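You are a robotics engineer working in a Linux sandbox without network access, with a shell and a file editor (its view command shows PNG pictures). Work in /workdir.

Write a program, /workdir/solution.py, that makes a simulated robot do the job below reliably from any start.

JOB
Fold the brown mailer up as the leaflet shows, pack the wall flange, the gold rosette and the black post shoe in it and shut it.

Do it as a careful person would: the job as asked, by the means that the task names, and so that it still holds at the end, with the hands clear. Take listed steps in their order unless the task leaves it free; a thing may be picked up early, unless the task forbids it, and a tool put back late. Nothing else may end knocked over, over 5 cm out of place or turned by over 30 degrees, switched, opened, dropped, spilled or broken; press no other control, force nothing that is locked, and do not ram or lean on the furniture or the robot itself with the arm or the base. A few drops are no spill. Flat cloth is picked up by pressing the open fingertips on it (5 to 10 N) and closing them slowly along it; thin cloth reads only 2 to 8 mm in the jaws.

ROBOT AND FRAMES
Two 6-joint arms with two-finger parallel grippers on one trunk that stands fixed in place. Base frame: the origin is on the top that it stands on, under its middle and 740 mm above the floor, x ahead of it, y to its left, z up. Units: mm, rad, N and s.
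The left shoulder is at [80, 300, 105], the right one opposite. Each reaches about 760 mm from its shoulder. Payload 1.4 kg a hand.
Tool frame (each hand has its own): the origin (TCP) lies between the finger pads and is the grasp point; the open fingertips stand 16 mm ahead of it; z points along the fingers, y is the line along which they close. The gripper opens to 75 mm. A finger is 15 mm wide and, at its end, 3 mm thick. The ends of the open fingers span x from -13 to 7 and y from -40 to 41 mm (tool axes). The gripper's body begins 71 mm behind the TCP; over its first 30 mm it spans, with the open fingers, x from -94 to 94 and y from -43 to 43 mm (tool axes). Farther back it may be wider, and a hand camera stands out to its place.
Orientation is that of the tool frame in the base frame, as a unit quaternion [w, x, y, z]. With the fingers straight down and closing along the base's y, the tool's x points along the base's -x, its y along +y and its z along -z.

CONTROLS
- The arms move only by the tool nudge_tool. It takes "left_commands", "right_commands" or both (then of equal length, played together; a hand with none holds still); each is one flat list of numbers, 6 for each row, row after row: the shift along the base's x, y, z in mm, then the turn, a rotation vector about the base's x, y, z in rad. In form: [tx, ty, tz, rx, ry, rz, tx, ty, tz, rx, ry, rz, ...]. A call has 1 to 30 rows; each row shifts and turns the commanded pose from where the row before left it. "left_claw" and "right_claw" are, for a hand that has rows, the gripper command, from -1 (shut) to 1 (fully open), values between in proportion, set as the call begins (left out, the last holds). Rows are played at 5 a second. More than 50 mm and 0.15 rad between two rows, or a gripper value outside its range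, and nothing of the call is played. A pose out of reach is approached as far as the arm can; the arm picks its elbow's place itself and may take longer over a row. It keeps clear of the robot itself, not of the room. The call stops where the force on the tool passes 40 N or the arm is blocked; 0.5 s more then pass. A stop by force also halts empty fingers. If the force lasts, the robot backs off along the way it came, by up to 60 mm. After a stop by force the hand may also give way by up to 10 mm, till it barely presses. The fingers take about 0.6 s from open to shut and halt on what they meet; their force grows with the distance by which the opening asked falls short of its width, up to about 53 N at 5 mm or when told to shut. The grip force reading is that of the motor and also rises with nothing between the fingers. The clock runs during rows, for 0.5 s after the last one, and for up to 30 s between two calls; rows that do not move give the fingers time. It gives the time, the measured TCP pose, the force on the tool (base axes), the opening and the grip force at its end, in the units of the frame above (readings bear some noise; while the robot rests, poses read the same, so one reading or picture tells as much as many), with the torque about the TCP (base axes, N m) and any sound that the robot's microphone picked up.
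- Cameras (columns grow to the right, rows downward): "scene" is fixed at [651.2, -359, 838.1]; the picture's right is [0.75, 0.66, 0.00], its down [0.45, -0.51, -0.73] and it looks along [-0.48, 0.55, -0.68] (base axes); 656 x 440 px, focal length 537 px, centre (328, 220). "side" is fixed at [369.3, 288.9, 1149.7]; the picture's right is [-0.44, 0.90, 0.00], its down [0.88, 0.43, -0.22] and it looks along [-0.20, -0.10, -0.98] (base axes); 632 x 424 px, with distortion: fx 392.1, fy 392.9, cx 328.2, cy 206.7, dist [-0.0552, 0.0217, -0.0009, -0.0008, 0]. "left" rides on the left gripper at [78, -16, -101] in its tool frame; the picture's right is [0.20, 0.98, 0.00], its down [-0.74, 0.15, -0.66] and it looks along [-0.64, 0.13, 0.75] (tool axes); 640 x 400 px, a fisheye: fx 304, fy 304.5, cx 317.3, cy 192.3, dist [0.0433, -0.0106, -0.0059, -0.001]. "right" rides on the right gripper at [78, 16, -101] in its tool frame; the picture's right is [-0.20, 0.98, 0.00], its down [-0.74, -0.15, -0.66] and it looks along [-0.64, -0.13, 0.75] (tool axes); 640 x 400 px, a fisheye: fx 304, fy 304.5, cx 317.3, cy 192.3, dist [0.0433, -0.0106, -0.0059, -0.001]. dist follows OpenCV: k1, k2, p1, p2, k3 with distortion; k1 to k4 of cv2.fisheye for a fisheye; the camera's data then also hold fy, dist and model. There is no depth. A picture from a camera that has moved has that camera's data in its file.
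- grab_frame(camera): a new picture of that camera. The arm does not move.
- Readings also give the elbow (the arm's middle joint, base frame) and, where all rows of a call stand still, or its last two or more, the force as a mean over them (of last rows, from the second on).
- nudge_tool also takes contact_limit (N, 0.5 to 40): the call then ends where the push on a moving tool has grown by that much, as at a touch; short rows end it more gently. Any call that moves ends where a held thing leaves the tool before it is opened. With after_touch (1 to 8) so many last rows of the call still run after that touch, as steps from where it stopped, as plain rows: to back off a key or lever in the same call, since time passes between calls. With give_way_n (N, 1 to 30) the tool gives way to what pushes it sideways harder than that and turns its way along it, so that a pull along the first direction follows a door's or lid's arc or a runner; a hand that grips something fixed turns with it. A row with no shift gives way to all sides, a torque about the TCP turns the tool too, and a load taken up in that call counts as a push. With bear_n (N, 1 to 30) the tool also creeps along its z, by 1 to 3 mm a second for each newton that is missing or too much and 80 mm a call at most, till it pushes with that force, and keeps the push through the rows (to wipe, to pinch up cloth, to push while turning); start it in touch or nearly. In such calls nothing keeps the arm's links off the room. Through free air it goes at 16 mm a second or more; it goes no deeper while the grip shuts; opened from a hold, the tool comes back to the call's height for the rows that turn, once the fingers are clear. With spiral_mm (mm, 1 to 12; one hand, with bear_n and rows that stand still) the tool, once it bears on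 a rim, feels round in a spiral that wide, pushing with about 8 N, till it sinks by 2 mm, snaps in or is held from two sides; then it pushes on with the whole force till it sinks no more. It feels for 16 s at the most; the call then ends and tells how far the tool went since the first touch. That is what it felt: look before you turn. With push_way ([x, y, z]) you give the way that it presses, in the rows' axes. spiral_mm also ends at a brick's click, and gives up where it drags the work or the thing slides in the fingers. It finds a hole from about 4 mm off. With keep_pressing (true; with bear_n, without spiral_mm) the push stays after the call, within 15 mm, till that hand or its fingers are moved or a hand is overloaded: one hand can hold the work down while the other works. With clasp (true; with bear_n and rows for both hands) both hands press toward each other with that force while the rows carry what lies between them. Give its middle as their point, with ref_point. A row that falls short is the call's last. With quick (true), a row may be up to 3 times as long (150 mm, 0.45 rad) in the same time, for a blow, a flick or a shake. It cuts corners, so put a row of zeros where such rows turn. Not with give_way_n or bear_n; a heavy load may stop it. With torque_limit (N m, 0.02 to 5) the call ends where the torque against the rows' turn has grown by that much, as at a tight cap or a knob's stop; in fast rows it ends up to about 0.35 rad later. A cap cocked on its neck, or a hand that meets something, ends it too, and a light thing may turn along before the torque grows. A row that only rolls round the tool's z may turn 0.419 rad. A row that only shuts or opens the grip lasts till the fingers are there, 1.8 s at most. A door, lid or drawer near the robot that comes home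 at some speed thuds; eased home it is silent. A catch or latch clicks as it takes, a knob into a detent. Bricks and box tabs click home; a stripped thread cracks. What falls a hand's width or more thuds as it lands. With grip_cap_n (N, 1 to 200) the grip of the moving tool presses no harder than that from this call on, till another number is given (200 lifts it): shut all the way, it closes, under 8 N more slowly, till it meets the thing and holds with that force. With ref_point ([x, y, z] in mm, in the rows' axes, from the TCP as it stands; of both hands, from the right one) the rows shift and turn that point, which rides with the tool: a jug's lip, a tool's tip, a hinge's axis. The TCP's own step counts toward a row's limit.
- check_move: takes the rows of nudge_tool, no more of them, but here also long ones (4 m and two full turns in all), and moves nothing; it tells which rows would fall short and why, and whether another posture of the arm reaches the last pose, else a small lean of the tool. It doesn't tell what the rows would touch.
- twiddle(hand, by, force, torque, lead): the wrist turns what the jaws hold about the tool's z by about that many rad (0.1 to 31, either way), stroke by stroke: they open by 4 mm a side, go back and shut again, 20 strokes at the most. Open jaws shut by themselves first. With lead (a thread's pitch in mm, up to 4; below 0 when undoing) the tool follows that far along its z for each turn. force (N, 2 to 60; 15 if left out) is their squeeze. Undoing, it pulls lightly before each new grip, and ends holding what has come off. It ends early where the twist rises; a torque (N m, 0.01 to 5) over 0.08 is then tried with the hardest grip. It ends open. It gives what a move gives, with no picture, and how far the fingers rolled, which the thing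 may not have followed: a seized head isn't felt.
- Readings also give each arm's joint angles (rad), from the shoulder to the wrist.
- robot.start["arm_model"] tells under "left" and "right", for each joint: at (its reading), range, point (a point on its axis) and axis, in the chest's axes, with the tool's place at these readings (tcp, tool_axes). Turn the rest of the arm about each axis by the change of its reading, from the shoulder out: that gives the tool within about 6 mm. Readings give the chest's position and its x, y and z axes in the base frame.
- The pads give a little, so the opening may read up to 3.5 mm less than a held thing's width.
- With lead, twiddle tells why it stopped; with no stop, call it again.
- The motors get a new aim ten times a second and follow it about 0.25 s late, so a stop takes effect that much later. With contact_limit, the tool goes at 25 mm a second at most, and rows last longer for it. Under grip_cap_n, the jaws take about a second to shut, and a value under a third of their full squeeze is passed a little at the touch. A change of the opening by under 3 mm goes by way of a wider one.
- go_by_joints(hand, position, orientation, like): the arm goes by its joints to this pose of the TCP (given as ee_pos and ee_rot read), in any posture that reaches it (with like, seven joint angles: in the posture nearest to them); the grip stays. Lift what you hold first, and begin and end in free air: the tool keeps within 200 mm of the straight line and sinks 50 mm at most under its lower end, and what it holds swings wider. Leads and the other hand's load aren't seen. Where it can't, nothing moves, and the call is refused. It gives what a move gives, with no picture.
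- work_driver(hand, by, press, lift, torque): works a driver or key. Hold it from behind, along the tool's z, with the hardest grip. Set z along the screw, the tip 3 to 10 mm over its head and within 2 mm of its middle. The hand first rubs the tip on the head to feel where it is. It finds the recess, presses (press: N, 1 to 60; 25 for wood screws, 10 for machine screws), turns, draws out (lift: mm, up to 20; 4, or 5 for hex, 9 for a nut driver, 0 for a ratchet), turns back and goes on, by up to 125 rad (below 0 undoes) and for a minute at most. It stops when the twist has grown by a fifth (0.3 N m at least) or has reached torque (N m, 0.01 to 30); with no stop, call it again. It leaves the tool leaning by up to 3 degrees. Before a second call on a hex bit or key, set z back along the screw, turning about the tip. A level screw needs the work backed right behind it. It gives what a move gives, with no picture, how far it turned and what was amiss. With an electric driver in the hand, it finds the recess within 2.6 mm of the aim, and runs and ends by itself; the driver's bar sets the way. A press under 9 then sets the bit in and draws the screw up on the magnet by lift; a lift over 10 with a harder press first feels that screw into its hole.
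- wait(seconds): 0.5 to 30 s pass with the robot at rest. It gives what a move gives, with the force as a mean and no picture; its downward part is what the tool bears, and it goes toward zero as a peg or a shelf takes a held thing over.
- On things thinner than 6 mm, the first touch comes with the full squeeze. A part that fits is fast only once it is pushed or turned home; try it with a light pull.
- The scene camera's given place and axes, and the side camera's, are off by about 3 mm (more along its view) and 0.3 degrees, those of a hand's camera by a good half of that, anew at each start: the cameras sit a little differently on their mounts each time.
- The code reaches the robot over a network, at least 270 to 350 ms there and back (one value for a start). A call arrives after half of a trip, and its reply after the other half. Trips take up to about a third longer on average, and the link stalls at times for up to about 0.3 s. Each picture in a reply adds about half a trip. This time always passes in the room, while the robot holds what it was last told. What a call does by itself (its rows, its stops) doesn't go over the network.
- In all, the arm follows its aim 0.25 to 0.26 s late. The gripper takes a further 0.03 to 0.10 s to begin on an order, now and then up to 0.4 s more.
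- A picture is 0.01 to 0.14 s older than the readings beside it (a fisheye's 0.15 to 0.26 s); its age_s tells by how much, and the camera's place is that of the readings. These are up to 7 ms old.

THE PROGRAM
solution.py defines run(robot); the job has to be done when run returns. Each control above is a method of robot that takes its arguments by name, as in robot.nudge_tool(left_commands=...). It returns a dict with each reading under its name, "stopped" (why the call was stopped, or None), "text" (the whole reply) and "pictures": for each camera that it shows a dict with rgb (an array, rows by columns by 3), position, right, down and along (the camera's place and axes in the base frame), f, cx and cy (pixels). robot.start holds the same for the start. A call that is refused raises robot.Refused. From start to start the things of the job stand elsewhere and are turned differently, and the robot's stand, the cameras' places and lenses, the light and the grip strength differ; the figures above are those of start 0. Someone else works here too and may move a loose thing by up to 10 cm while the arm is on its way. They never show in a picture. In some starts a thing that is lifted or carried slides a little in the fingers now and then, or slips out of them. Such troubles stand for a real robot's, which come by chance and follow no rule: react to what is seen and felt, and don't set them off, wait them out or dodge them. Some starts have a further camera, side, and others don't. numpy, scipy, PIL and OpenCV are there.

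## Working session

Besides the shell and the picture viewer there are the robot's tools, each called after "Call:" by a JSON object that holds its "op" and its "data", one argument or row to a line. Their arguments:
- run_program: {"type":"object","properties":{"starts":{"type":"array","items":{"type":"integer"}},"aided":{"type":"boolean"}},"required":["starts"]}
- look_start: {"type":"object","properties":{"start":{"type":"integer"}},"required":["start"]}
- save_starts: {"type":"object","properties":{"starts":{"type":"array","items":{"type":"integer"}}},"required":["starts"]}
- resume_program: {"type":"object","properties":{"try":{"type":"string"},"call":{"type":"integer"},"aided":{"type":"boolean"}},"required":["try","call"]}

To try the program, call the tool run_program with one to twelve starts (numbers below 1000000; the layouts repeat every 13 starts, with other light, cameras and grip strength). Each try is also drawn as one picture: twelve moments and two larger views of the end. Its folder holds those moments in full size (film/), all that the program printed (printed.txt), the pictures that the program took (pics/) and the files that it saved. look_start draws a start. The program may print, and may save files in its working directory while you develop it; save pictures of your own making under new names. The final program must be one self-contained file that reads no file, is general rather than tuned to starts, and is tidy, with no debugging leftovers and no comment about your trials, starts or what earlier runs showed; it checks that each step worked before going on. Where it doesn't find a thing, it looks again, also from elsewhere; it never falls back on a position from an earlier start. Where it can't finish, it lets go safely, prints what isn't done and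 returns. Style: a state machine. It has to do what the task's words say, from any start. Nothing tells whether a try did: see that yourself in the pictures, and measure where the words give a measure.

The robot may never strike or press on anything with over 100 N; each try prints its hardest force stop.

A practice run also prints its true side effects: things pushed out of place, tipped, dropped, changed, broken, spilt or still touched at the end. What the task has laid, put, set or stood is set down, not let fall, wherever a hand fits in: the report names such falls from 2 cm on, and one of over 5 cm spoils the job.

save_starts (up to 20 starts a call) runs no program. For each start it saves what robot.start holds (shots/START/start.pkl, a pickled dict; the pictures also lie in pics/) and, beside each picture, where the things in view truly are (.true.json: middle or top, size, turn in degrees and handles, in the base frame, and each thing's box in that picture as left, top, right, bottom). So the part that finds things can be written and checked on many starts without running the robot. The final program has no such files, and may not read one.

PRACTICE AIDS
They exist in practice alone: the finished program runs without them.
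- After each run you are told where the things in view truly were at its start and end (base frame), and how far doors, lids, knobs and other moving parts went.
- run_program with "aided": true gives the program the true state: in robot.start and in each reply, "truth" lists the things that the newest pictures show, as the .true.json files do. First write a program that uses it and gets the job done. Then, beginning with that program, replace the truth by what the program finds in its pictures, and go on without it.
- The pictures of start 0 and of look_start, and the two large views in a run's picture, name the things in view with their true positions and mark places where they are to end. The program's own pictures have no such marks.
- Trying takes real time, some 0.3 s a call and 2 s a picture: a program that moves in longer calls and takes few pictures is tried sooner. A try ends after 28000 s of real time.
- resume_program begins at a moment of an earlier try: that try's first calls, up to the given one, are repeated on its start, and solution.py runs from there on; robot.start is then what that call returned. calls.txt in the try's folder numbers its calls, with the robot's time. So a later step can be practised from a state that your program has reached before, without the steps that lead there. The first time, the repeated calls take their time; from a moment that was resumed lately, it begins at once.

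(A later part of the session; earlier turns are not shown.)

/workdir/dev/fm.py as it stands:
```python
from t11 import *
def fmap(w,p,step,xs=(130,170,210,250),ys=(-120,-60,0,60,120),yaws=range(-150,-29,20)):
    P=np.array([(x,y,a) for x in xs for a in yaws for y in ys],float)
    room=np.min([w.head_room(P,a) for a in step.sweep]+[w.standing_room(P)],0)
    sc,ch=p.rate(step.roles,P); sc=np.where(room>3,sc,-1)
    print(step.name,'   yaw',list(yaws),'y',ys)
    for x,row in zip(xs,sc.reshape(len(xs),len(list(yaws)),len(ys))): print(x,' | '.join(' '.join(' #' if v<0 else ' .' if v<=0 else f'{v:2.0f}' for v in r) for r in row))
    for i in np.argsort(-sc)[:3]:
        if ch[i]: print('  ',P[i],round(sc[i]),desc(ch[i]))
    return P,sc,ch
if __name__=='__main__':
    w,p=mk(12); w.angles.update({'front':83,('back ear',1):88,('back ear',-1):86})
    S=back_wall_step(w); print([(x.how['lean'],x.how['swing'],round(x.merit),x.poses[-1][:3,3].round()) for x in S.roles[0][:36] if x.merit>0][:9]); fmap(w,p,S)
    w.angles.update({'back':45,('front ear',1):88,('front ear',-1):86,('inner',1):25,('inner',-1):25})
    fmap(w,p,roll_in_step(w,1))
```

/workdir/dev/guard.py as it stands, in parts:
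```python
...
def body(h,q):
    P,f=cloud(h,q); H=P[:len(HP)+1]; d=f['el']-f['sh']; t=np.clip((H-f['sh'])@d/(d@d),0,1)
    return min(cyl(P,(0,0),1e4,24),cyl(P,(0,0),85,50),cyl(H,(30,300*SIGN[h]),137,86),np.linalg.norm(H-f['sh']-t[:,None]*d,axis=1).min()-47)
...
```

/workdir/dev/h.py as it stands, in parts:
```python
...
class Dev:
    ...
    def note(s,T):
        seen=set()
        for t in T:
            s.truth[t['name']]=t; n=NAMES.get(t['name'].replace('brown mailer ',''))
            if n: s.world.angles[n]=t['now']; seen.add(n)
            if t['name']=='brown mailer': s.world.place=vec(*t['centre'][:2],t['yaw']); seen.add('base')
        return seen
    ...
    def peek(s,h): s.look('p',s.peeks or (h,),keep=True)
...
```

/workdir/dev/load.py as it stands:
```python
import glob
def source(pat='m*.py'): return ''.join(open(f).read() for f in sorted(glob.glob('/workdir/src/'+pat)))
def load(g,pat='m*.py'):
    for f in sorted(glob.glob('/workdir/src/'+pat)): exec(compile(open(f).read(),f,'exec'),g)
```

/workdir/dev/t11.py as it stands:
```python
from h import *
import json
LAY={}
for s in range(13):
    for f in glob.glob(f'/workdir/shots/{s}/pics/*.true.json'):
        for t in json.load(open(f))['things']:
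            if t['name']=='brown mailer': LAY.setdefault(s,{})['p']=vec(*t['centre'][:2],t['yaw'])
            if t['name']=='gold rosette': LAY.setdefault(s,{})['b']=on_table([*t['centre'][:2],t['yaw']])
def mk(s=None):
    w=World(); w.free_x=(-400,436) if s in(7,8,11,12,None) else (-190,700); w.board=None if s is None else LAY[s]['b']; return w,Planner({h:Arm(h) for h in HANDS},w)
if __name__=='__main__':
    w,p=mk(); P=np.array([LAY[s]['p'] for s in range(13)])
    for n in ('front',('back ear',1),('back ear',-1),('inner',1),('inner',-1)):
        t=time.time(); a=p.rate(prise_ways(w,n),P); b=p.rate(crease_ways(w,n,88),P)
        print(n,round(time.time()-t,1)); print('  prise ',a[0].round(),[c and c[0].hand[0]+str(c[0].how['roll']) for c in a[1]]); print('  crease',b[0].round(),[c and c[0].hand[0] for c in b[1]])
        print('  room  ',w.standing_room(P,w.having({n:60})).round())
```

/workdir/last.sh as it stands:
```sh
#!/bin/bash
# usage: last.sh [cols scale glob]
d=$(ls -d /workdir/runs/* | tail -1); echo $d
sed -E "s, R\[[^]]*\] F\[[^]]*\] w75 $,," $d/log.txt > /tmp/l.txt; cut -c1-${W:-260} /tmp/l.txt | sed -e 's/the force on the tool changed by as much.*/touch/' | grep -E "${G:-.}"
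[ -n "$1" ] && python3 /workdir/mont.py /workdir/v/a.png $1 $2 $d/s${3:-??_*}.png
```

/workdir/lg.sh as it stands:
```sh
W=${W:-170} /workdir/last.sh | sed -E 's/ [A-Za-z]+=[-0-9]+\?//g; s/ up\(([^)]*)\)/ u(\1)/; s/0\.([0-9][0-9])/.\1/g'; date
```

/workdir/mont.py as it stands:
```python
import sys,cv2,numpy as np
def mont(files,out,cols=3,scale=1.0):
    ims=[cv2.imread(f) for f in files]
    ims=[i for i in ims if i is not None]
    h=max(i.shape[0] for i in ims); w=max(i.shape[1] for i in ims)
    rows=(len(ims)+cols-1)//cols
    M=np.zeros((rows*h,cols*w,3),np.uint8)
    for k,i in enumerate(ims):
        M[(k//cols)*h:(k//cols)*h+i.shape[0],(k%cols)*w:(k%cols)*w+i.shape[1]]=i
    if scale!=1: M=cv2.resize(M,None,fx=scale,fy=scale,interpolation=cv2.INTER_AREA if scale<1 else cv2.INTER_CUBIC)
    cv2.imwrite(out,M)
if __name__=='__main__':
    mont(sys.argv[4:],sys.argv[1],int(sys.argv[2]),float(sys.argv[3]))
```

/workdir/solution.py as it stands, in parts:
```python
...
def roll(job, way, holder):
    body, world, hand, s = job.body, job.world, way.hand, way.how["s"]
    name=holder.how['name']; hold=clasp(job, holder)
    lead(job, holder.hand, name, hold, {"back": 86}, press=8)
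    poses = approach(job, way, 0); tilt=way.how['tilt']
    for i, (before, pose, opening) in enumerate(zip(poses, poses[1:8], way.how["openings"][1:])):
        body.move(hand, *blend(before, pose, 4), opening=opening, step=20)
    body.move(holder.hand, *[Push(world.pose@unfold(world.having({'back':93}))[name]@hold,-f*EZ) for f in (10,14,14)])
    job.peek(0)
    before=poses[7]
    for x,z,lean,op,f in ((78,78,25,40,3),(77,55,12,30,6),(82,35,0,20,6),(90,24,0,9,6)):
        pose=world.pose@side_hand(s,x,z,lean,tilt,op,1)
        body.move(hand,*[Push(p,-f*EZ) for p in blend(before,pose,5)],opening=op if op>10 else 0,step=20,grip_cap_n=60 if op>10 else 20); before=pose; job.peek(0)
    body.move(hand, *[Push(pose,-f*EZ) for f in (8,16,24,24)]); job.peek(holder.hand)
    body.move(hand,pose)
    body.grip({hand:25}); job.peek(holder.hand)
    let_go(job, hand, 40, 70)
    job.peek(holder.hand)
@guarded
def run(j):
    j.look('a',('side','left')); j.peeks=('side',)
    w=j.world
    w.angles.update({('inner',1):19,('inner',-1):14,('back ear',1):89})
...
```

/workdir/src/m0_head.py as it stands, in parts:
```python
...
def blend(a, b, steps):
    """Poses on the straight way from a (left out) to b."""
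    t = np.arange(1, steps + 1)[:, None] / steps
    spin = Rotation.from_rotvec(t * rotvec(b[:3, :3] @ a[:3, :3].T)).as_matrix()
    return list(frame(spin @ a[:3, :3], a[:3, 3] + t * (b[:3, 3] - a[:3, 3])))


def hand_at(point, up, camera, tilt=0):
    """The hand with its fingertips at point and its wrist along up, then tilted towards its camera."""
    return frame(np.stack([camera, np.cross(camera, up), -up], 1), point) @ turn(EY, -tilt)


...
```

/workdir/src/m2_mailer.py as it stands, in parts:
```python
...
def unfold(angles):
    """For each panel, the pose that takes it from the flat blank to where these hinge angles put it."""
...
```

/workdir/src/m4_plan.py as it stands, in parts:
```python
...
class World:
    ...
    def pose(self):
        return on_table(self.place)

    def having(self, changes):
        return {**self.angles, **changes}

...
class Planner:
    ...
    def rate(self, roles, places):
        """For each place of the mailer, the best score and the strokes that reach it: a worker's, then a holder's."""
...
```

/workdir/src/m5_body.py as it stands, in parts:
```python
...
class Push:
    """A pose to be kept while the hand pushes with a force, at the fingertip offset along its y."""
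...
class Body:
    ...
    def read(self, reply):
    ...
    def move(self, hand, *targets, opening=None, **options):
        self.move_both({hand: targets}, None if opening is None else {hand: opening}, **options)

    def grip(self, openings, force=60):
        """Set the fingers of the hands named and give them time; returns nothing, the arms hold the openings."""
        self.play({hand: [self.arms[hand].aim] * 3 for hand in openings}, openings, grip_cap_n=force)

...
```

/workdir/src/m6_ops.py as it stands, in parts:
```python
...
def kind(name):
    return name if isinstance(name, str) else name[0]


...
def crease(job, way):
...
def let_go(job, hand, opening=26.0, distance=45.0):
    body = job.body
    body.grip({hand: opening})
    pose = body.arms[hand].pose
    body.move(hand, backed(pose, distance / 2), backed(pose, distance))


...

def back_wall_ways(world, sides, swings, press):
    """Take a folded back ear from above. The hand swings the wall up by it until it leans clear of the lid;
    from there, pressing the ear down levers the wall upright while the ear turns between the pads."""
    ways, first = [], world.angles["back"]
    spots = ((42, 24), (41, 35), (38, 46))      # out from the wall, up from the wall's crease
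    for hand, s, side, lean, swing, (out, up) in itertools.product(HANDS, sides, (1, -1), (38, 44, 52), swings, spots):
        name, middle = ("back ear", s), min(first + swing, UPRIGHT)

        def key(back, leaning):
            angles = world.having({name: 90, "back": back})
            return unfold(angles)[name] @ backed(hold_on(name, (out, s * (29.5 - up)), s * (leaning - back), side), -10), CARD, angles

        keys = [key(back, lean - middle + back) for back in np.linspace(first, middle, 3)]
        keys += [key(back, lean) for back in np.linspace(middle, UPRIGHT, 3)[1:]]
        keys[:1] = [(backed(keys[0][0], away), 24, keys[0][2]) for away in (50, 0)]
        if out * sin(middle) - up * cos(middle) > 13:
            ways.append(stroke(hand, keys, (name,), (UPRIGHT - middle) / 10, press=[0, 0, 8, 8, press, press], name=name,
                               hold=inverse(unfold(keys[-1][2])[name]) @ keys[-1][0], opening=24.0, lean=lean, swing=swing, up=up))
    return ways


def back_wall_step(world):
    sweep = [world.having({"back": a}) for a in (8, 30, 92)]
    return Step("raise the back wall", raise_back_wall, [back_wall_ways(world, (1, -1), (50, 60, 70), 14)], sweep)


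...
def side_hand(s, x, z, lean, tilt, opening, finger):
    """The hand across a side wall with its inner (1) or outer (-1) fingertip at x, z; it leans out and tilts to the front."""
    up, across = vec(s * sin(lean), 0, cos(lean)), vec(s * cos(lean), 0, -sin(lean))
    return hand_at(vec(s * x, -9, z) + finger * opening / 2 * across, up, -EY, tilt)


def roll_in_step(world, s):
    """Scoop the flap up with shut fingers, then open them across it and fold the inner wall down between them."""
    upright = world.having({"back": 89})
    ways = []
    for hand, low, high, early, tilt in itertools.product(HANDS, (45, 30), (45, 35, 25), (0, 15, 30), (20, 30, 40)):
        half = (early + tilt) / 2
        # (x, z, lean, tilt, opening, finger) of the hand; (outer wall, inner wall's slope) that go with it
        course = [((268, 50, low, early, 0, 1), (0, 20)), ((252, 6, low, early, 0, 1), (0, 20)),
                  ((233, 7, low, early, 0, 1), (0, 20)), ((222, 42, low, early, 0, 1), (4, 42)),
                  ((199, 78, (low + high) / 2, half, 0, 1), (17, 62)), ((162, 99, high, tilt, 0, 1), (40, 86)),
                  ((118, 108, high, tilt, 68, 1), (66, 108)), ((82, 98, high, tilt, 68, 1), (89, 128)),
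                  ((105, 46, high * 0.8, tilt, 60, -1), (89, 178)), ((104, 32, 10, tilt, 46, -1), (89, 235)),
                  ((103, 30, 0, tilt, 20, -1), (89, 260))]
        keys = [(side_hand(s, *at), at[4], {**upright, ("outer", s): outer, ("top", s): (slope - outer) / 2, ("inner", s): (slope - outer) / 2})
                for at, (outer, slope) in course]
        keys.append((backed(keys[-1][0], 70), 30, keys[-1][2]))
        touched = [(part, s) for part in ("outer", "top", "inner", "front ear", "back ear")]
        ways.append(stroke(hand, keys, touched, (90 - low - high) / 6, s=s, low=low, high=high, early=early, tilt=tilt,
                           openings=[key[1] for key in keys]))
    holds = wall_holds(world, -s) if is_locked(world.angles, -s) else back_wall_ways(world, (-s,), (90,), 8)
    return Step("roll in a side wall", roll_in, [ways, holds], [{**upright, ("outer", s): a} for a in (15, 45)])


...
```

View /workdir/v/a.png

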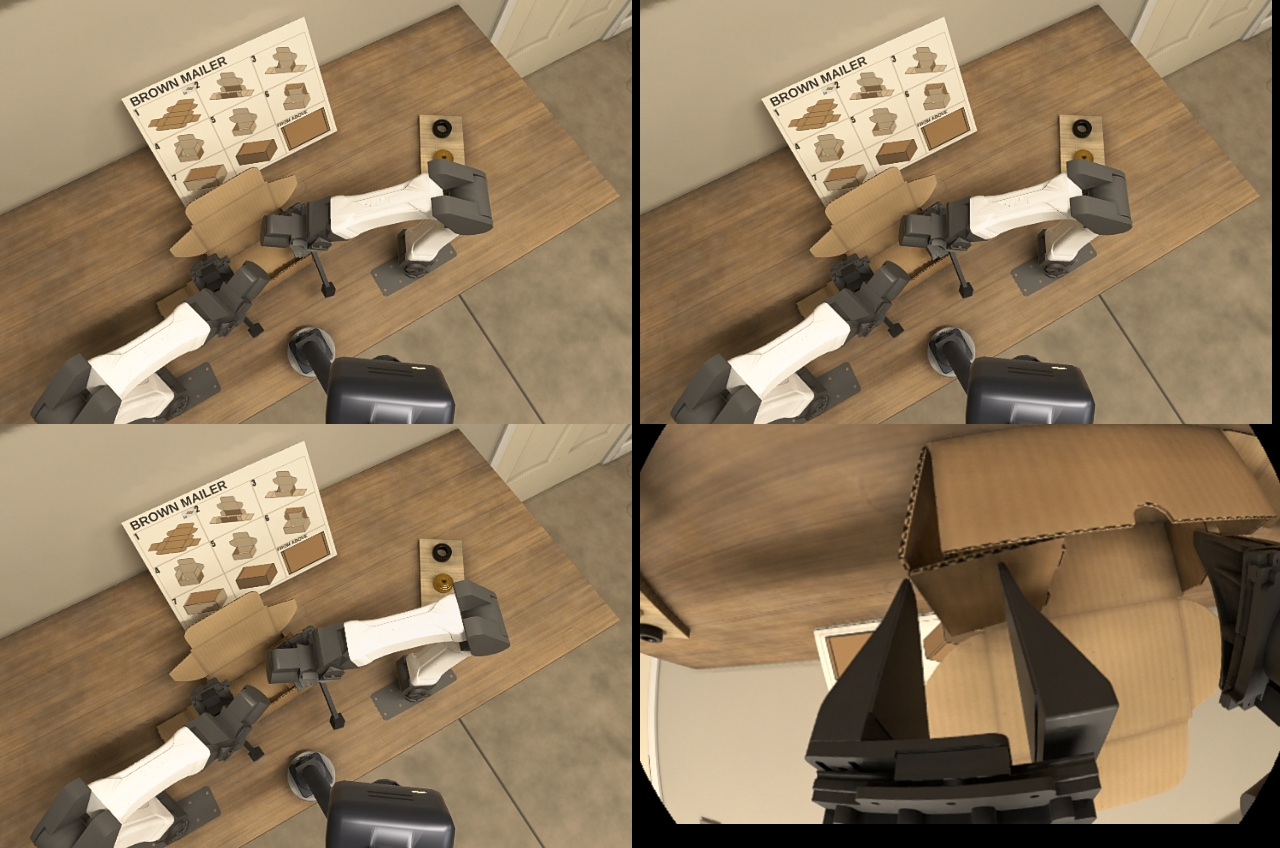

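```bash
cd /workdir; python3 - <<'E'
s=open('src/m6_ops.py').read()
s=s.replace("def back_wall_ways(world, sides, swings, press):","def back_wall_ways(world, sides, swings, spots, press):")
s=s.replace('''    from there, pressing the ear down levers the wall upright while the ear turns between the pads."""
    ways, first = [], world.angles["back"]
    spots = ((42, 24), (41, 35), (38, 46))      # out from the wall, up from the wall's crease
''','''    from there, pressing the ear down levers the wall upright while the ear turns between the pads.

    A spot on the ear is given by how far it is out from the wall and up from the wall's crease."""
    ways, first = [], world.angles["back"]
''')
s=s.replace("[back_wall_ways(world, (1, -1), (50, 60, 70), 14)]","[back_wall_ways(world, (1, -1), (50, 60, 70), ((42, 24), (41, 35), (38, 46)), 14)]")
s=s.replace("back_wall_ways(world, (-s,), (90,), 8)","back_wall_ways(world, (-s,), (90,), ((36, 50), (33, 55)), 12)")
open('src/m6_ops.py','w').write(s)
s=open('dev/h.py').read()
s=s.replace("""            if t['name']=='brown mailer': s.world""","""            if n and kind(n)=='back ear' and s.truth.get('brown mailer',{}).get('tilt',0)<2 and 'back' not in seen and s.world.place is not None:
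                a=n[1]*-1*np.array(t['axis'])@s.world.pose[:3,:3]; s.world.angles['back']=np.degrees(np.arctan2(a[2],a[1])); seen.add('back')
            if t['name']=='brown mailer': s.world""")
open('dev/h.py','w').write(s)
s=open('solution.py').read()
s=s.replace('{"back": 86}, press=8','{"back": 86}, press=5')
open('solution.py','w').write(s)
E
```

```text
(no output)
```

Call:
{"op": "resume_program", "data": {
  "try": "050_start12",
  "call": 400,
  "aided": true
}}

```text
start 12: the program ran to its end; ended at 933 s after 41 calls; force stops 0; side effects: fittings box left front ear is still touched; fittings box left back ear is still touched; fittings box right roll is still touched; fittings box right inner is still touched; picture: runs/054_start12/film.png
truly, at the start (base frame, mm): brown mailer middle [132.0, -75.0, 2.0], turned -97.0 degrees; wall flange middle [171.0, -455.0, 24.0], turned -122.0 degrees; brown mailer inside top [136.0, -76.0, 3.0], turned -97.0 degrees; gold rosette middle [243.0, -500.0, 24.0], turned -122.0 degrees; black post shoe middle [315.0, -545.0, 23.0], turned -122.0 degrees; order board middle [243.0, -500.0, 8.0], turned -122.0 degrees; brown mailer left lid wing middle [326.0, 16.0, 2.0], turned to 0.0 degrees (shut 90.0, open 0.0); brown mailer left inner wall middle [157.0, 134.0, 2.0], turned to 0.0 degrees (shut 90.0, open 0.0); brown mailer left back ear middle [236.0, 33.0, 2.0], turned to 0.0 degrees (shut 90.0, open 0.0); brown mailer left wall top middle [152.0, 96.0, 2.0], turned to 0.0 degrees (shut 90.0, open 0.0); brown mailer left outer wall middle [148.0, 58.0, 2.0], turned to -0.0 degrees (shut 90.0, open 0.0); brown mailer right inner wall middle [108.0, -285.0, 2.0], turned to 0.0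 degrees (shut 90.0, open 0.0); brown mailer right wall top middle [112.0, -247.0, 2.0], turned to 0.0 degrees (shut 90.0, open 0.0); brown mailer lid middle [314.0, -97.0, 2.0], turned to -0.0 degrees (shut 90.0, open 0.0); brown mailer tuck flap middle [400.0, -107.0, 2.0], turned to -0.0 degrees (shut 90.0, open 0.0); leaflet middle [540.0, -106.0, 133.0], turned -89.0 degrees
truly, at the end (base frame, mm): brown mailer middle [225.0, 3.0, 2.0], turned -87.0 degrees; wall flange middle [171.0, -455.0, 24.0], turned -122.0 degrees; brown mailer inside top [229.0, 4.0, 3.0], turned -87.0 degrees; gold rosette middle [243.0, -500.0, 24.0], turned -122.0 degrees; black post shoe middle [315.0, -545.0, 23.0], turned -122.0 degrees; brown mailer left back ear middle [250.0, 101.0, 35.0], turned to 87.3 degrees (shut 90.0, open 0.0); brown mailer left front ear middle [186.0, 97.0, 37.0], turned to 87.4 degrees (shut 90.0, open 0.0); brown mailer right wall top middle [232.0, -112.0, 74.0], turned to 31.9 degrees (shut 90.0, open 0.0); brown mailer right inner wall middle [230.0, -77.0, 71.0], turned to 82.1 degrees (shut 90.0, open 0.0); brown mailer right front ear middle [198.0, -94.0, 37.0], turned to 87.8 degrees (shut 90.0, open 0.0); brown mailer left outer wall middle [217.0, 137.0, 2.0], turned to 0.4 degrees (shut 90.0, open 0.0); brown mailer right outer wall middle [232.0, -104.0, 36.0], turned to 75.0 degrees (shut 90.0, open 0.0); brown mailer left lid wing middle [273.0, 120.0, 127.0], turned to 0.4 degrees (shut 90.0, open 0.0); brown mailer left wall top middle [215.0, 176.0, 2.0], turned to -0.8 degrees (shut 90.0, open 0.0); brown mailer right back ear middle [262.0, -90.0, 35.0], turned to 89.1 degrees (shut 90.0, open 0.0); brown mailer back wall middle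 [281.0, 7.0, 37.0], turned to 91.3 degrees (shut 90.0, open 0.0)
truly, parts that move: brown mailer left lid wing turns from 90 (shut) to 0 (open) degrees: 0 at the start, 0 to 0.5 on the way, 0.4 at the end; brown mailer left inner wall turns from 90 (shut) to 0 (open) degrees: 0 at the start, 0 to 14.3 on the way, 14.3 at the end; brown mailer left back ear turns from 90 (shut) to 0 (open) degrees: 0 at the start, 0 to 89.1 on the way, 87.3 at the end; brown mailer left wall top turns from 90 (shut) to 0 (open) degrees: 0 at the start, -0.9 to 0 on the way, -0.8 at the end; brown mailer left outer wall turns from 90 (shut) to 0 (open) degrees: -0 at the start, -0 to 0.4 on the way, 0.4 at the end; brown mailer right inner wall turns from 90 (shut) to 0 (open) degrees: 0 at the start, 0 to 132.6 on the way, 82.1 at the end; brown mailer right wall top turns from 90 (shut) to 0 (open) degrees: 0 at the start, -0.6 to 59.6 on the way, 31.9 at the end; brown mailer lid turns from 90 (shut) to 0 (open) degrees: -0 at the start, -0.5 to -0 on the way, -0.5 at the end
```

```bash
cd /workdir; W=330 G=WAY ./last.sh; ./lg.sh | tail -34
```

```text
/workdir/runs/054_start12
   WAY  [9.3] [('right', 23.3, {'s': 1.0, 'low': 45.0, 'high': 35.0, 'early': 0.0, 'tilt': 30.0}, array([252.,  -9.,   6.])), ('left', 14.9, {'opening': 24.0, 'lean': 52.0, 'swing': 90.0, 'up': 50.0}, array([-95. ,  67.7,  52.2]))] 0.3s
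7 L (-95,66,55.0)(-93,66,55.1) u(-.01,-.05,1.00) F(-1,-1,-0) w2.0 g24 
8 L (-95,66,55.0)(-93,66,55.1) u(-.01,-.05,1.00) F(-1,-1,0) w2.0 g23 
9 L (-98,66,55.0)(-91,66,55.1) u(-.01,-.05,1.00) F(-1,-0,-0) w7.0 g0 
10 L (-95,66,55.0)(-93,66,55.1) u(-.01,-.05,1.00) F(-0,-1,0) w1.9 g57 
11 L (-96,28,49.5)(-94,28,49.5) u(-.03,-.69,.72) F(-0,-0,4) w1.9 g57 
12 R (270,-7,50.0)(270,-7,49.9) u(.70,-.01,.72) F(3,1,0) w0.1 g43 
   STATE 13 c [227.   2. -85.] tilt 0  front=87 back=85 Ri=19 LFe=87 LBe=86 Li=14
15 R (253,-9,6.5)(253,-9,6.5) u(.70,-.01,.71) F(0,-0,0) w0.1 g43 
16 R (234,-9,6.4)(234,-9,6.3) u(.71,-.01,.71) F(2,1,-1) w0.1 g44 
17 R (223,-9,37.6)(223,-9,37.6) u(.70,-.01,.72) F(0,-0,-0) w0.1 g44 
18 R (201,-7,76.6)(201,-7,76.5) u(.61,-.26,.75) F(3,2,1) w0.1 g44 
19 R (164,-6,99.8)(164,-6,99.8) u(.48,-.51,.71) F(3,2,2) w0.1 g44 
20 R (117,-7,112.1)(173,-6,72.7) u(.50,-.51,.70) F(2,-0,1) w68.3 g0 
21 R (78,-5,105.6)(133,-4,65.5) u(.51,-.52,.68) F(1,-1,-1) w67.9 g0 
22 L (-98,20,44.7)(-96,20,44.7) u(-.06,-.76,.65) F(0,-1,16) w1.7 g57 
   STATE 23 p [226.   3. -86.] tilt 0  back=91 RFe=90 RBe=90 Rw=-3 Ro=90 Rt=8 Ri=35 LFe=87 LBe=87
24 R (79,-6,80.9)(116,-6,64.1) u(.36,-.52,.78) F(5,-1,5) w40.0 g0 
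   STATE 25 p [226.   3. -86.] tilt 0  back=91 RFe=90 RBe=90 Rw=-3 Ro=90 Rt=26 Ri=66 LFe=87 LBe=87
26 R (74,-11,50.2)(104,-11,43.7) u(.19,-.49,.85) F(1,-0,2) w30.2 g1 
   STATE 27 p [226.   3. -86.] tilt 0  back=91 RFe=90 RBe=90 Rw=-2 Ro=90 Rt=24 Ri=125 LFe=87 LBe=87
28 R (77,-12,34.1)(98,-12,33.7) u(.02,-.49,.87) F(0,0,4) w21.1 g7 
   STATE 29 p [226.   3. -86.] tilt 0  front=87 back=91 RFe=90 RBe=90 Ro=90 Rt=30 Ri=132 LFe=87 LBe=87
30 R (85,-12,30.8)(98,-12,30.6) u(.01,-.50,.87) F(-1,-2,10) w13.5 g13 
   STATE 31 p [226.   3. -86.] tilt 0  front=87 back=91 RFe=90 RBe=90 Ro=90 Rt=48 Ri=126 LFe=87 LBe=87
32 R (94,-16,23.3)(102,-16,23.4) u(-.01,-.48,.88) F(0,-4,25) w8.6 g26 
   STATE 33 p [226.   3. -86.] tilt 0  front=87 back=91 RFe=90 RBe=90 Ro=90 Rt=59 Ri=121 LFe=87 LBe=87
34 R (89,-11,29.7)(97,-12,29.5) u(.01,-.50,.87) F(1,-4,9) w8.6 g26 
35 R (80,-9,23.3)(104,-9,23.1) u(.01,-.50,.87) F(-1,-1,2) w24.5 g0 
   STATE 36 p [226.   3. -86.] tilt 0  front=87 back=91 RFe=90 RBe=90 Ro=90 Rt=54 Ri=116 LFe=87 LBe=87
37 R (72,-9,22.4)(112,-9,22.0) u(.01,-.50,.87) F(-1,0,1) w39.4 g0 
38 R (75,-42,77.4)(114,-42,77.2) u(.00,-.51,.86) F(-1,1,-2) w39.4 g1 
   STATE 39 p [225.   3. -87.] tilt 0  back=91 RFe=88 RBe=89 Ro=75 Rt=32 Ri=82 LFe=87 LBe=87
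   STATE 41 f [225.   3. -87.] tilt 0  back=91 RFe=88 RBe=89 Ro=75 Rt=32 Ri=82 LFe=87 LBe=87
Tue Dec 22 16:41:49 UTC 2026
```

```bash
cd /workdir; python3 - <<'E'
s=open('solution.py').read()
s=s.replace('{"back": 86}, press=5','{"back": 88.5}, press=6')
s=s.replace("""    body.move(holder.hand, *[Push(world.pose@unfold(world.having({'back':93}))[name]@hold,-f*EZ) for f in (10,14,14)])\n""","")
open('solution.py','w').write(s)
E
```

```text
(no output)
```

Call:
{"op": "resume_program", "data": {
  "try": "050_start12",
  "call": 400,
  "aided": true
}}

```text
start 12: the program ran to its end; ended at 932 s after 40 calls; force stops 0; side effects: fittings box left back ear is still touched; fittings box right side is still touched; fittings box right inner is still touched; picture: runs/055_start12/film.png
truly, at the start (base frame, mm): brown mailer middle [132.0, -75.0, 2.0], turned -97.0 degrees; wall flange middle [171.0, -455.0, 24.0], turned -122.0 degrees; brown mailer inside top [136.0, -76.0, 3.0], turned -97.0 degrees; gold rosette middle [243.0, -500.0, 24.0], turned -122.0 degrees; black post shoe middle [315.0, -545.0, 23.0], turned -122.0 degrees; order board middle [243.0, -500.0, 8.0], turned -122.0 degrees; brown mailer left lid wing middle [326.0, 16.0, 2.0], turned to 0.0 degrees (shut 90.0, open 0.0); brown mailer left inner wall middle [157.0, 134.0, 2.0], turned to 0.0 degrees (shut 90.0, open 0.0); brown mailer left back ear middle [236.0, 33.0, 2.0], turned to 0.0 degrees (shut 90.0, open 0.0); brown mailer left wall top middle [152.0, 96.0, 2.0], turned to 0.0 degrees (shut 90.0, open 0.0); brown mailer left outer wall middle [148.0, 58.0, 2.0], turned to -0.0 degrees (shut 90.0, open 0.0); brown mailer right inner wall middle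 [108.0, -285.0, 2.0], turned to 0.0 degrees (shut 90.0, open 0.0); brown mailer right wall top middle [112.0, -247.0, 2.0], turned to 0.0 degrees (shut 90.0, open 0.0); brown mailer lid middle [314.0, -97.0, 2.0], turned to -0.0 degrees (shut 90.0, open 0.0); brown mailer tuck flap middle [400.0, -107.0, 2.0], turned to -0.0 degrees (shut 90.0, open 0.0); leaflet middle [540.0, -106.0, 133.0], turned -89.0 degrees
truly, at the end (base frame, mm): brown mailer middle [227.0, 0.0, 4.0], turned -86.0 degrees; wall flange middle [171.0, -455.0, 24.0], turned -122.0 degrees; brown mailer inside top [231.0, 1.0, 5.0], turned -86.0 degrees; gold rosette middle [243.0, -500.0, 24.0], turned -122.0 degrees; black post shoe middle [315.0, -545.0, 23.0], turned -122.0 degrees; brown mailer left back ear middle [253.0, 99.0, 37.0], turned to 87.5 degrees (shut 90.0, open 0.0); brown mailer left front ear middle [185.0, 95.0, 38.0], turned to 87.1 degrees (shut 90.0, open 0.0); brown mailer right front ear middle [198.0, -97.0, 42.0], turned to 87.5 degrees (shut 90.0, open 0.0); brown mailer right wall top middle [234.0, -108.0, 78.0], turned to 50.4 degrees (shut 90.0, open 0.0); brown mailer right inner wall middle [232.0, -72.0, 71.0], turned to 66.3 degrees (shut 90.0, open 0.0); brown mailer left outer wall middle [218.0, 134.0, 2.0], turned to 1.4 degrees (shut 90.0, open 0.0); brown mailer right outer wall middle [234.0, -104.0, 41.0], turned to 78.7 degrees (shut 90.0, open 0.0); brown mailer left lid wing middle [281.0, 120.0, 127.0], turned to 0.4 degrees (shut 90.0, open 0.0); brown mailer left wall top middle [215.0, 173.0, 2.0], turned to -0.8 degrees (shut 90.0, open 0.0); brown mailer right back ear middle [266.0, -92.0, 41.0], turned to 89.2 degrees (shut 90.0, open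 0.0); brown mailer front wall middle [167.0, -3.0, 39.0], turned to 84.0 degrees (shut 90.0, open 0.0)
truly, parts that move: brown mailer left lid wing turns from 90 (shut) to 0 (open) degrees: 0 at the start, 0 to 0.5 on the way, 0.4 at the end; brown mailer left inner wall turns from 90 (shut) to 0 (open) degrees: 0 at the start, 0 to 14.3 on the way, 14.3 at the end; brown mailer left back ear turns from 90 (shut) to 0 (open) degrees: 0 at the start, 0 to 90 on the way, 87.5 at the end; brown mailer left wall top turns from 90 (shut) to 0 (open) degrees: 0 at the start, -0.9 to 0 on the way, -0.8 at the end; brown mailer left outer wall turns from 90 (shut) to 0 (open) degrees: -0 at the start, -0 to 1.6 on the way, 1.4 at the end; brown mailer right inner wall turns from 90 (shut) to 0 (open) degrees: 0 at the start, 0 to 107.8 on the way, 66.3 at the end; brown mailer right wall top turns from 90 (shut) to 0 (open) degrees: 0 at the start, -0.6 to 84.8 on the way, 50.4 at the end; brown mailer lid turns from 90 (shut) to 0 (open) degrees: -0 at the start, -0.4 to -0 on the way, -0.4 at the end
```

```bash
cd /workdir; ./lg.sh | tail -21
```

```text
20 R (117,-7,111.4)(173,-6,72.1) u(.50,-.51,.70) F(1,0,2) w68.1 g0 
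21 R (78,-5,105.6)(133,-4,65.4) u(.51,-.52,.69) F(1,-1,1) w68.2 g0 
   STATE 22 p [226.   3. -86.] tilt 0  back=87 RFe=90 RBe=90 Ro=90 Rt=9 Ri=34 LFe=87 LBe=87
23 R (79,-6,79.5)(115,-6,62.6) u(.37,-.51,.78) F(2,-0,4) w39.9 g1 
   STATE 24 p [226.   3. -86.] tilt 0  back=87 RFe=90 RBe=90 Ro=90 Rt=50 Ri=43 LFe=87 LBe=87
25 R (76,-10,49.8)(105,-10,43.4) u(.18,-.49,.85) F(-1,1,2) w30.1 g1 
   STATE 26 p [226.   3. -86.] tilt 0  back=88 RFe=89 RBe=89 Ro=88 Rt=80 Ri=70 LFe=87 LBe=87
27 R (79,-13,32.7)(99,-13,32.4) u(.02,-.48,.88) F(1,-0,5) w20.1 g3 
   STATE 28 p [226.   3. -86.] tilt 0  front=87 back=88 RFe=90 RBe=90 Ro=90 Rt=85 Ri=81 LFe=87 LBe=87
29 R (82,-13,32.2)(99,-13,31.8) u(.02,-.49,.87) F(0,-4,14) w17.1 g16 
   STATE 30 p [226.   3. -86.] tilt 0  front=87 back=88 RFe=90 RBe=90 Ro=90 Rt=77 Ri=92 LFe=87 LBe=87
31 R (92,-27,4.9)(101,-27,5.0) u(-.01,-.43,.90) F(-1,2,14) w9.1 g31 
   STATE 32 p [225.   2. -87.] tilt 0  front=84 back=88 RFe=90 RBe=90 Ro=90 Rt=72 Ri=108 LFe=87 LBe=87
33 R (91,-19,11.7)(100,-19,11.7) u(-.00,-.45,.89) F(1,-1,-5) w8.6 g29 
34 R (81,-10,19.7)(106,-10,19.6) u(-.00,-.49,.87) F(-1,0,-0) w25.1 g0 
   STATE 35 p [233.  -2. -82.] tilt 1  front=84 back=87 RFe=89 RBe=89 Ro=89 Rt=68 Ri=98 LFe=87 LBe=84 Lo=1
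36 R (73,-9,20.6)(113,-9,20.5) u(-.00,-.49,.87) F(-0,0,-0) w40.0 g0 
37 R (72,-42,76.8)(112,-42,76.8) u(-.00,-.50,.87) F(1,1,-2) w40.0 g0 
   STATE 38 p [227.   0. -86.] tilt 1  front=84 back=88 RFe=88 RBe=89 Ro=79 Rt=50 Ri=67 LFe=87 LBe=88 Lo=1
   STATE 40 f [227.   0. -86.] tilt 1  front=84 back=88 RFe=88 RBe=89 Ro=79 Rt=50 Ri=66 LFe=87 LBe=88 Lo=1
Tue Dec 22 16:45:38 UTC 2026
```

```bash
cd /workdir; python3 - <<'E'
s=open('solution.py').read()
a=s.index("    job.peek(0)\n    before"); b=s.index("@guarded")
s=s[:a]+'''    before=poses[7]
    for x,z,lean,op,f in ((78,78,25,40,3),(77,55,12,30,3),(79,24,0,22,2)):
        pose=world.pose@side_hand(s,x,z,lean,tilt,op,1)
        body.move(hand,*[Push(p,-f*EZ) for p in blend(before,pose,5)],opening=op,step=20); before=pose
    job.peek(0)
    pose=world.pose@side_hand(s,90,24,0,tilt,9,1)
    body.move(hand,*blend(before,pose,3),opening=0,grip_cap_n=40); job.peek(0)
    for f in (14,7,4):
        body.grip({hand:0},f); job.peek(0)
    body.grip({hand:25}); job.peek(0)
    let_go(job, hand, 40, 70)
    job.peek(holder.hand)
'''+s[b:]
open('solution.py','w').write(s)
E
```

```text
(no output)
```

Call:
{"op": "resume_program", "data": {
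  "try": "050_start12",
  "call": 400,
  "aided": true
}}

```text
start 12: the program ran to its end; ended at 931 s after 40 calls; force stops 0; side effects: fittings box left back ear is still touched; fittings box right inner is still touched; picture: runs/056_start12/film.png
truly, at the start (base frame, mm): brown mailer middle [132.0, -75.0, 2.0], turned -97.0 degrees; wall flange middle [171.0, -455.0, 24.0], turned -122.0 degrees; brown mailer inside top [136.0, -76.0, 3.0], turned -97.0 degrees; gold rosette middle [243.0, -500.0, 24.0], turned -122.0 degrees; black post shoe middle [315.0, -545.0, 23.0], turned -122.0 degrees; order board middle [243.0, -500.0, 8.0], turned -122.0 degrees; brown mailer left lid wing middle [326.0, 16.0, 2.0], turned to 0.0 degrees (shut 90.0, open 0.0); brown mailer left inner wall middle [157.0, 134.0, 2.0], turned to 0.0 degrees (shut 90.0, open 0.0); brown mailer left back ear middle [236.0, 33.0, 2.0], turned to 0.0 degrees (shut 90.0, open 0.0); brown mailer left wall top middle [152.0, 96.0, 2.0], turned to 0.0 degrees (shut 90.0, open 0.0); brown mailer left outer wall middle [148.0, 58.0, 2.0], turned to -0.0 degrees (shut 90.0, open 0.0); brown mailer right inner wall middle [108.0, -285.0, 2.0], turned to 0.0 degrees (shut 90.0, open 0.0); brown mailer right wall top middle [112.0, -247.0, 2.0], turned to 0.0 degrees (shut 90.0, open 0.0); brown mailer lid middle [314.0, -97.0, 2.0], turned to -0.0 degrees (shut 90.0, open 0.0); brown mailer tuck flap middle [400.0, -107.0, 2.0], turned to -0.0 degrees (shut 90.0, open 0.0); leaflet middle [540.0, -106.0, 133.0], turned -89.0 degrees
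truly, at the end (base frame, mm): brown mailer middle [221.0, 5.0, 2.0], turned -89.0 degrees; wall flange middle [171.0, -455.0, 24.0], turned -122.0 degrees; brown mailer inside top [225.0, 5.0, 4.0], turned -89.0 degrees; gold rosette middle [243.0, -500.0, 24.0], turned -122.0 degrees; black post shoe middle [315.0, -545.0, 23.0], turned -122.0 degrees; brown mailer left back ear middle [253.0, 101.0, 37.0], turned to 89.9 degrees (shut 90.0, open 0.0); brown mailer right inner wall middle [223.0, -83.0, 77.0], turned to 49.2 degrees (shut 90.0, open 0.0); brown mailer left front ear middle [186.0, 101.0, 37.0], turned to 87.1 degrees (shut 90.0, open 0.0); brown mailer right wall top middle [223.0, -120.0, 71.0], turned to 59.4 degrees (shut 90.0, open 0.0); brown mailer right front ear middle [189.0, -91.0, 39.0], turned to 87.8 degrees (shut 90.0, open 0.0); brown mailer left outer wall middle [219.0, 139.0, 2.0], turned to 0.7 degrees (shut 90.0, open 0.0); brown mailer right outer wall middle [223.0, -107.0, 36.0], turned to 65.4 degrees (shut 90.0, open 0.0); brown mailer left lid wing middle [282.0, 121.0, 127.0], turned to 0.4 degrees (shut 90.0, open 0.0); brown mailer right back ear middle [256.0, -89.0, 38.0], turned to 88.9 degrees (shut 90.0, open 0.0); brown mailer left wall top middle [219.0, 178.0, 2.0], turned to -0.8 degrees (shut 90.0, open 0.0); brown mailer right lid wing middle [286.0, -106.0, 129.0], turned to 0.5 degrees (shut 90.0, open 0.0)
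truly, parts that move: brown mailer left lid wing turns from 90 (shut) to 0 (open) degrees: 0 at the start, 0 to 0.5 on the way, 0.4 at the end; brown mailer left inner wall turns from 90 (shut) to 0 (open) degrees: 0 at the start, 0 to 14.3 on the way, 14.3 at the end; brown mailer left back ear turns from 90 (shut) to 0 (open) degrees: 0 at the start, 0 to 89.9 on the way, 89.9 at the end; brown mailer left wall top turns from 90 (shut) to 0 (open) degrees: 0 at the start, -0.9 to 0 on the way, -0.8 at the end; brown mailer left outer wall turns from 90 (shut) to 0 (open) degrees: -0 at the start, -0 to 0.7 on the way, 0.7 at the end; brown mailer right inner wall turns from 90 (shut) to 0 (open) degrees: 0 at the start, 0 to 81.3 on the way, 49.2 at the end; brown mailer right wall top turns from 90 (shut) to 0 (open) degrees: 0 at the start, -0.6 to 97.9 on the way, 59.4 at the end; brown mailer lid turns from 90 (shut) to 0 (open) degrees: -0 at the start, -0.5 to -0 on the way, -0.5 at the end
```

```bash
cd /workdir; ./lg.sh | tail -23
```

```text
18 R (201,-8,76.3)(201,-8,76.3) u(.61,-.27,.74) F(2,1,0) w0.0 g44 
19 R (164,-6,99.0)(164,-6,99.0) u(.48,-.51,.71) F(2,1,-1) w0.0 g44 
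20 R (118,-7,112.1)(173,-7,72.7) u(.50,-.51,.70) F(1,-0,-0) w68.1 g0 
21 R (78,-5,106.6)(133,-4,66.1) u(.51,-.52,.68) F(2,0,1) w68.2 g1 
22 R (80,-6,78.8)(116,-6,61.7) u(.36,-.52,.77) F(1,-1,3) w40.2 g1 
23 R (73,-6,56.8)(102,-6,50.1) u(.19,-.51,.84) F(-0,0,2) w29.8 g1 
24 R (76,-4,33.8)(99,-4,33.3) u(.02,-.53,.85) F(3,-1,7) w23.0 g5 
   STATE 25 p [226.   3. -86.] tilt 0  front=87 back=87 RFe=89 RBe=89 Ro=89 Rt=98 Ri=64 LFe=87 LBe=87
26 R (78,-3,34.1)(98,-4,33.5) u(.02,-.53,.85) F(2,-0,7) w19.4 g30 
   STATE 27 p [226.   3. -86.] tilt 0  front=87 back=87 RFe=90 RBe=90 Ro=90 Rt=84 Ri=81 LFe=87 LBe=87
28 R (79,-3,34.0)(98,-3,33.5) u(.02,-.53,.85) F(1,-1,6) w19.4 g13 
   STATE 29 p [226.   3. -86.] tilt 0  front=87 back=87 RFe=90 RBe=90 Ro=90 Rt=84 Ri=81 LFe=87 LBe=87
30 R (79,-3,34.0)(98,-3,33.5) u(.02,-.53,.85) F(2,-1,6) w19.6 g7 
   STATE 31 p [226.   3. -86.] tilt 0  front=87 back=87 RFe=90 RBe=90 Ro=90 Rt=85 Ri=81 LFe=87 LBe=87
32 R (79,-3,34.0)(98,-3,33.5) u(.02,-.53,.85) F(2,0,6) w19.6 g7 
   STATE 33 p [226.   3. -86.] tilt 0  front=87 back=87 RFe=90 RBe=90 Ro=90 Rt=85 Ri=81 LFe=87 LBe=87
34 R (76,-3,30.5)(101,-4,29.8) u(.02,-.52,.85) F(-1,0,1) w24.8 g0 
   STATE 35 p [227.   3. -86.] tilt 0  front=87 back=87 RFe=89 RBe=89 Ro=89 Rt=87 Ri=77 LFe=87 LBe=87
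36 R (69,-3,28.4)(109,-4,27.4) u(.02,-.52,.85) F(-0,1,1) w40.0 g0 
37 R (71,-40,83.4)(111,-40,82.8) u(.01,-.53,.85) F(0,0,-0) w39.7 g0 
   STATE 38 p [221.   5. -89.] tilt 0  back=87 RFe=88 RBe=89 Ro=66 Rt=59 Ri=49 LFe=87 LBe=90
   STATE 40 f [221.   5. -89.] tilt 0  back=87 RFe=88 RBe=89 Ro=66 Rt=59 Ri=49 LFe=87 LBe=90
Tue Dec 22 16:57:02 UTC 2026
```

```bash
cd /workdir; python3 - <<'E'
s=open('src/m6_ops.py').read()
s=s.replace("hand_at(vec(s * x, -9, z)","hand_at(vec(s * x, 16, z)").replace("(0, 15, 30), (20, 30, 40)):","(0, 15, 30), (40,)):")
open('src/m6_ops.py','w').write(s)
s=open('solution.py').read()
a=s.index("    before=poses[7]"); b=s.index("@guarded")
s=s[:a]+'''    before=poses[7]
    for x,z,lean,op,f in ((72,76,25,44,2),(68,52,12,37,2),(72,36,0,30,2)):
        pose=world.pose@side_hand(s,x,z,lean,tilt,op,1)
        body.move(hand,*[Push(p,-f*EZ) for p in blend(before,pose,5)],opening=op,step=20); before=pose
    job.peek(0)
    pose=world.pose@side_hand(s,90,38,0,tilt,9,1)
    body.move(hand,*blend(before,pose,3),opening=0,grip_cap_n=40); job.peek(0)
    body.grip({hand:0},7); job.peek(0)
    for z in (28,18,8):
        body.move(hand,Push(world.pose@side_hand(s,90,z,0,tilt,9,1),-8*EZ),step=8); job.peek(0)
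    body.grip({hand:25}); job.peek(0)
    let_go(job, hand, 40, 70)
    job.peek(holder.hand)
'''+s[b:]
open('solution.py','w').write(s)
E
cd dev; cat > t20.py <<'E'
from fm import *
w,p=mk(12); w.angles.update({'front':87,'back':45,('back ear',1):88,('back ear',-1):88,('front ear',1):88,('front ear',-1):86,('inner',1):15,('inner',-1):15})
S=roll_in_step(w,1); fmap(w,p,S,xs=(210,225,240,255),ys=(-60,-30,0,30,60),yaws=range(-110,-59,10))
print(p.rate(S.roles,np.array([[223,5,-87.]]))[0])
E
python3 t20.py
```

```text
roll in a side wall    yaw [-110, -100, -90, -80, -70, -60] y (-60, -30, 0, 30, 60)
210  #  #  .  .  . |  #  .  .  .  . |  .  3  1  7  . |  .  . 10 10  # |  5  .  .  #  # |  .  .  .  #  #
225  #  #  .  .  . |  .  .  .  .  5 |  3 13 14 17  5 |  .  6 13 13 15 |  6  .  .  #  # |  #  #  #  #  #
240  #  #  #  #  # |  .  .  .  5 13 | 13 16 20 20 19 | 10 14 16 16 16 |  #  #  #  #  # |  #  #  #  #  #
255  #  #  #  #  # |  #  #  #  #  # | 16 18 20 20 20 |  #  #  #  #  # |  #  #  #  #  # |  #  #  #  #  #
   [255.  60. -90.] 20 right m17 s=1 low=45 high=45 early=0 tilt=40 [252.  16.   6.] | left m24 LBe lean=52 swing=90 up=55 [-95.  73.  54.]
   [255.  30. -90.] 20 right m17 s=1 low=45 high=45 early=0 tilt=40 [252.  16.   6.] | left m24 LBe lean=52 swing=90 up=55 [-95.  73.  54.]
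   [255.   0. -90.] 20 right m17 s=1 low=45 high=45 early=0 tilt=40 [252.  16.   6.] | left m24 LBe lean=52 swing=90 up=55 [-95.  73.  54.]
[16.2]
```

Call:
{"op": "resume_program", "data": {
  "try": "050_start12",
  "call": 400,
  "aided": true
}}

```text
start 12: the program ran to its end; ended at 929 s after 42 calls; force stops 0; side effects: fittings box left back ear is still touched; picture: runs/057_start12/film.png
truly, at the start (base frame, mm): brown mailer middle [132.0, -75.0, 2.0], turned -97.0 degrees; wall flange middle [171.0, -455.0, 24.0], turned -122.0 degrees; brown mailer inside top [136.0, -76.0, 3.0], turned -97.0 degrees; gold rosette middle [243.0, -500.0, 24.0], turned -122.0 degrees; black post shoe middle [315.0, -545.0, 23.0], turned -122.0 degrees; order board middle [243.0, -500.0, 8.0], turned -122.0 degrees; brown mailer left lid wing middle [326.0, 16.0, 2.0], turned to 0.0 degrees (shut 90.0, open 0.0); brown mailer left inner wall middle [157.0, 134.0, 2.0], turned to 0.0 degrees (shut 90.0, open 0.0); brown mailer left back ear middle [236.0, 33.0, 2.0], turned to 0.0 degrees (shut 90.0, open 0.0); brown mailer left wall top middle [152.0, 96.0, 2.0], turned to 0.0 degrees (shut 90.0, open 0.0); brown mailer left outer wall middle [148.0, 58.0, 2.0], turned to -0.0 degrees (shut 90.0, open 0.0); brown mailer right inner wall middle [108.0, -285.0, 2.0], turned to 0.0 degrees (shut 90.0, open 0.0); brown mailer right wall top middle [112.0, -247.0, 2.0], turned to 0.0 degrees (shut 90.0, open 0.0); brown mailer lid middle [314.0, -97.0, 2.0], turned to -0.0 degrees (shut 90.0, open 0.0); brown mailer tuck flap middle [400.0, -107.0, 2.0], turned to -0.0 degrees (shut 90.0, open 0.0); leaflet middle [540.0, -106.0, 133.0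], turned -89.0 degrees
truly, at the end (base frame, mm): brown mailer middle [228.0, 5.0, 2.0], turned -85.0 degrees; wall flange middle [171.0, -455.0, 24.0], turned -122.0 degrees; brown mailer inside top [232.0, 5.0, 3.0], turned -85.0 degrees; gold rosette middle [243.0, -500.0, 24.0], turned -122.0 degrees; black post shoe middle [315.0, -545.0, 23.0], turned -122.0 degrees; brown mailer left back ear middle [253.0, 104.0, 37.0], turned to 86.7 degrees (shut 90.0, open 0.0); brown mailer right wall top middle [236.0, -90.0, 74.0], turned to 69.5 degrees (shut 90.0, open 0.0); brown mailer right front ear middle [203.0, -92.0, 37.0], turned to 89.5 degrees (shut 90.0, open 0.0); brown mailer left front ear middle [187.0, 98.0, 37.0], turned to 87.1 degrees (shut 90.0, open 0.0); brown mailer right inner wall middle [236.0, -86.0, 40.0], turned to 109.1 degrees (shut 90.0, open 0.0); brown mailer right outer wall middle [237.0, -93.0, 37.0], turned to 89.9 degrees (shut 90.0, open 0.0); brown mailer left outer wall middle [217.0, 139.0, 2.0], turned to 0.5 degrees (shut 90.0, open 0.0); brown mailer right back ear middle [269.0, -87.0, 37.0], turned to 89.5 degrees (shut 90.0, open 0.0); brown mailer left lid wing middle [282.0, 123.0, 127.0], turned to 0.4 degrees (shut 90.0, open 0.0); brown mailer left wall top middle [214.0, 177.0, 2.0], turned to -0.8 degrees (shut 90.0, open 0.0); brown mailer front wall middle [170.0, 0.0, 37.0], turned to 86.4 degrees (shut 90.0, open 0.0)
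truly, parts that move: brown mailer left lid wing turns from 90 (shut) to 0 (open) degrees: 0 at the start, 0 to 0.5 on the way, 0.4 at the end; brown mailer left inner wall turns from 90 (shut) to 0 (open) degrees: 0 at the start, 0 to 14.3 on the way, 14.3 at the end; brown mailer left back ear turns from 90 (shut) to 0 (open) degrees: 0 at the start, 0 to 89.4 on the way, 86.7 at the end; brown mailer left wall top turns from 90 (shut) to 0 (open) degrees: 0 at the start, -0.9 to 0 on the way, -0.8 at the end; brown mailer left outer wall turns from 90 (shut) to 0 (open) degrees: -0 at the start, -0 to 0.6 on the way, 0.5 at the end; brown mailer right inner wall turns from 90 (shut) to 0 (open) degrees: 0 at the start, 0 to 111.9 on the way, 109.1 at the end; brown mailer right wall top turns from 90 (shut) to 0 (open) degrees: 0 at the start, -0.6 to 98.5 on the way, 69.5 at the end; brown mailer lid turns from 90 (shut) to 0 (open) degrees: -0 at the start, -0.5 to -0 on the way, -0.5 at the end
```

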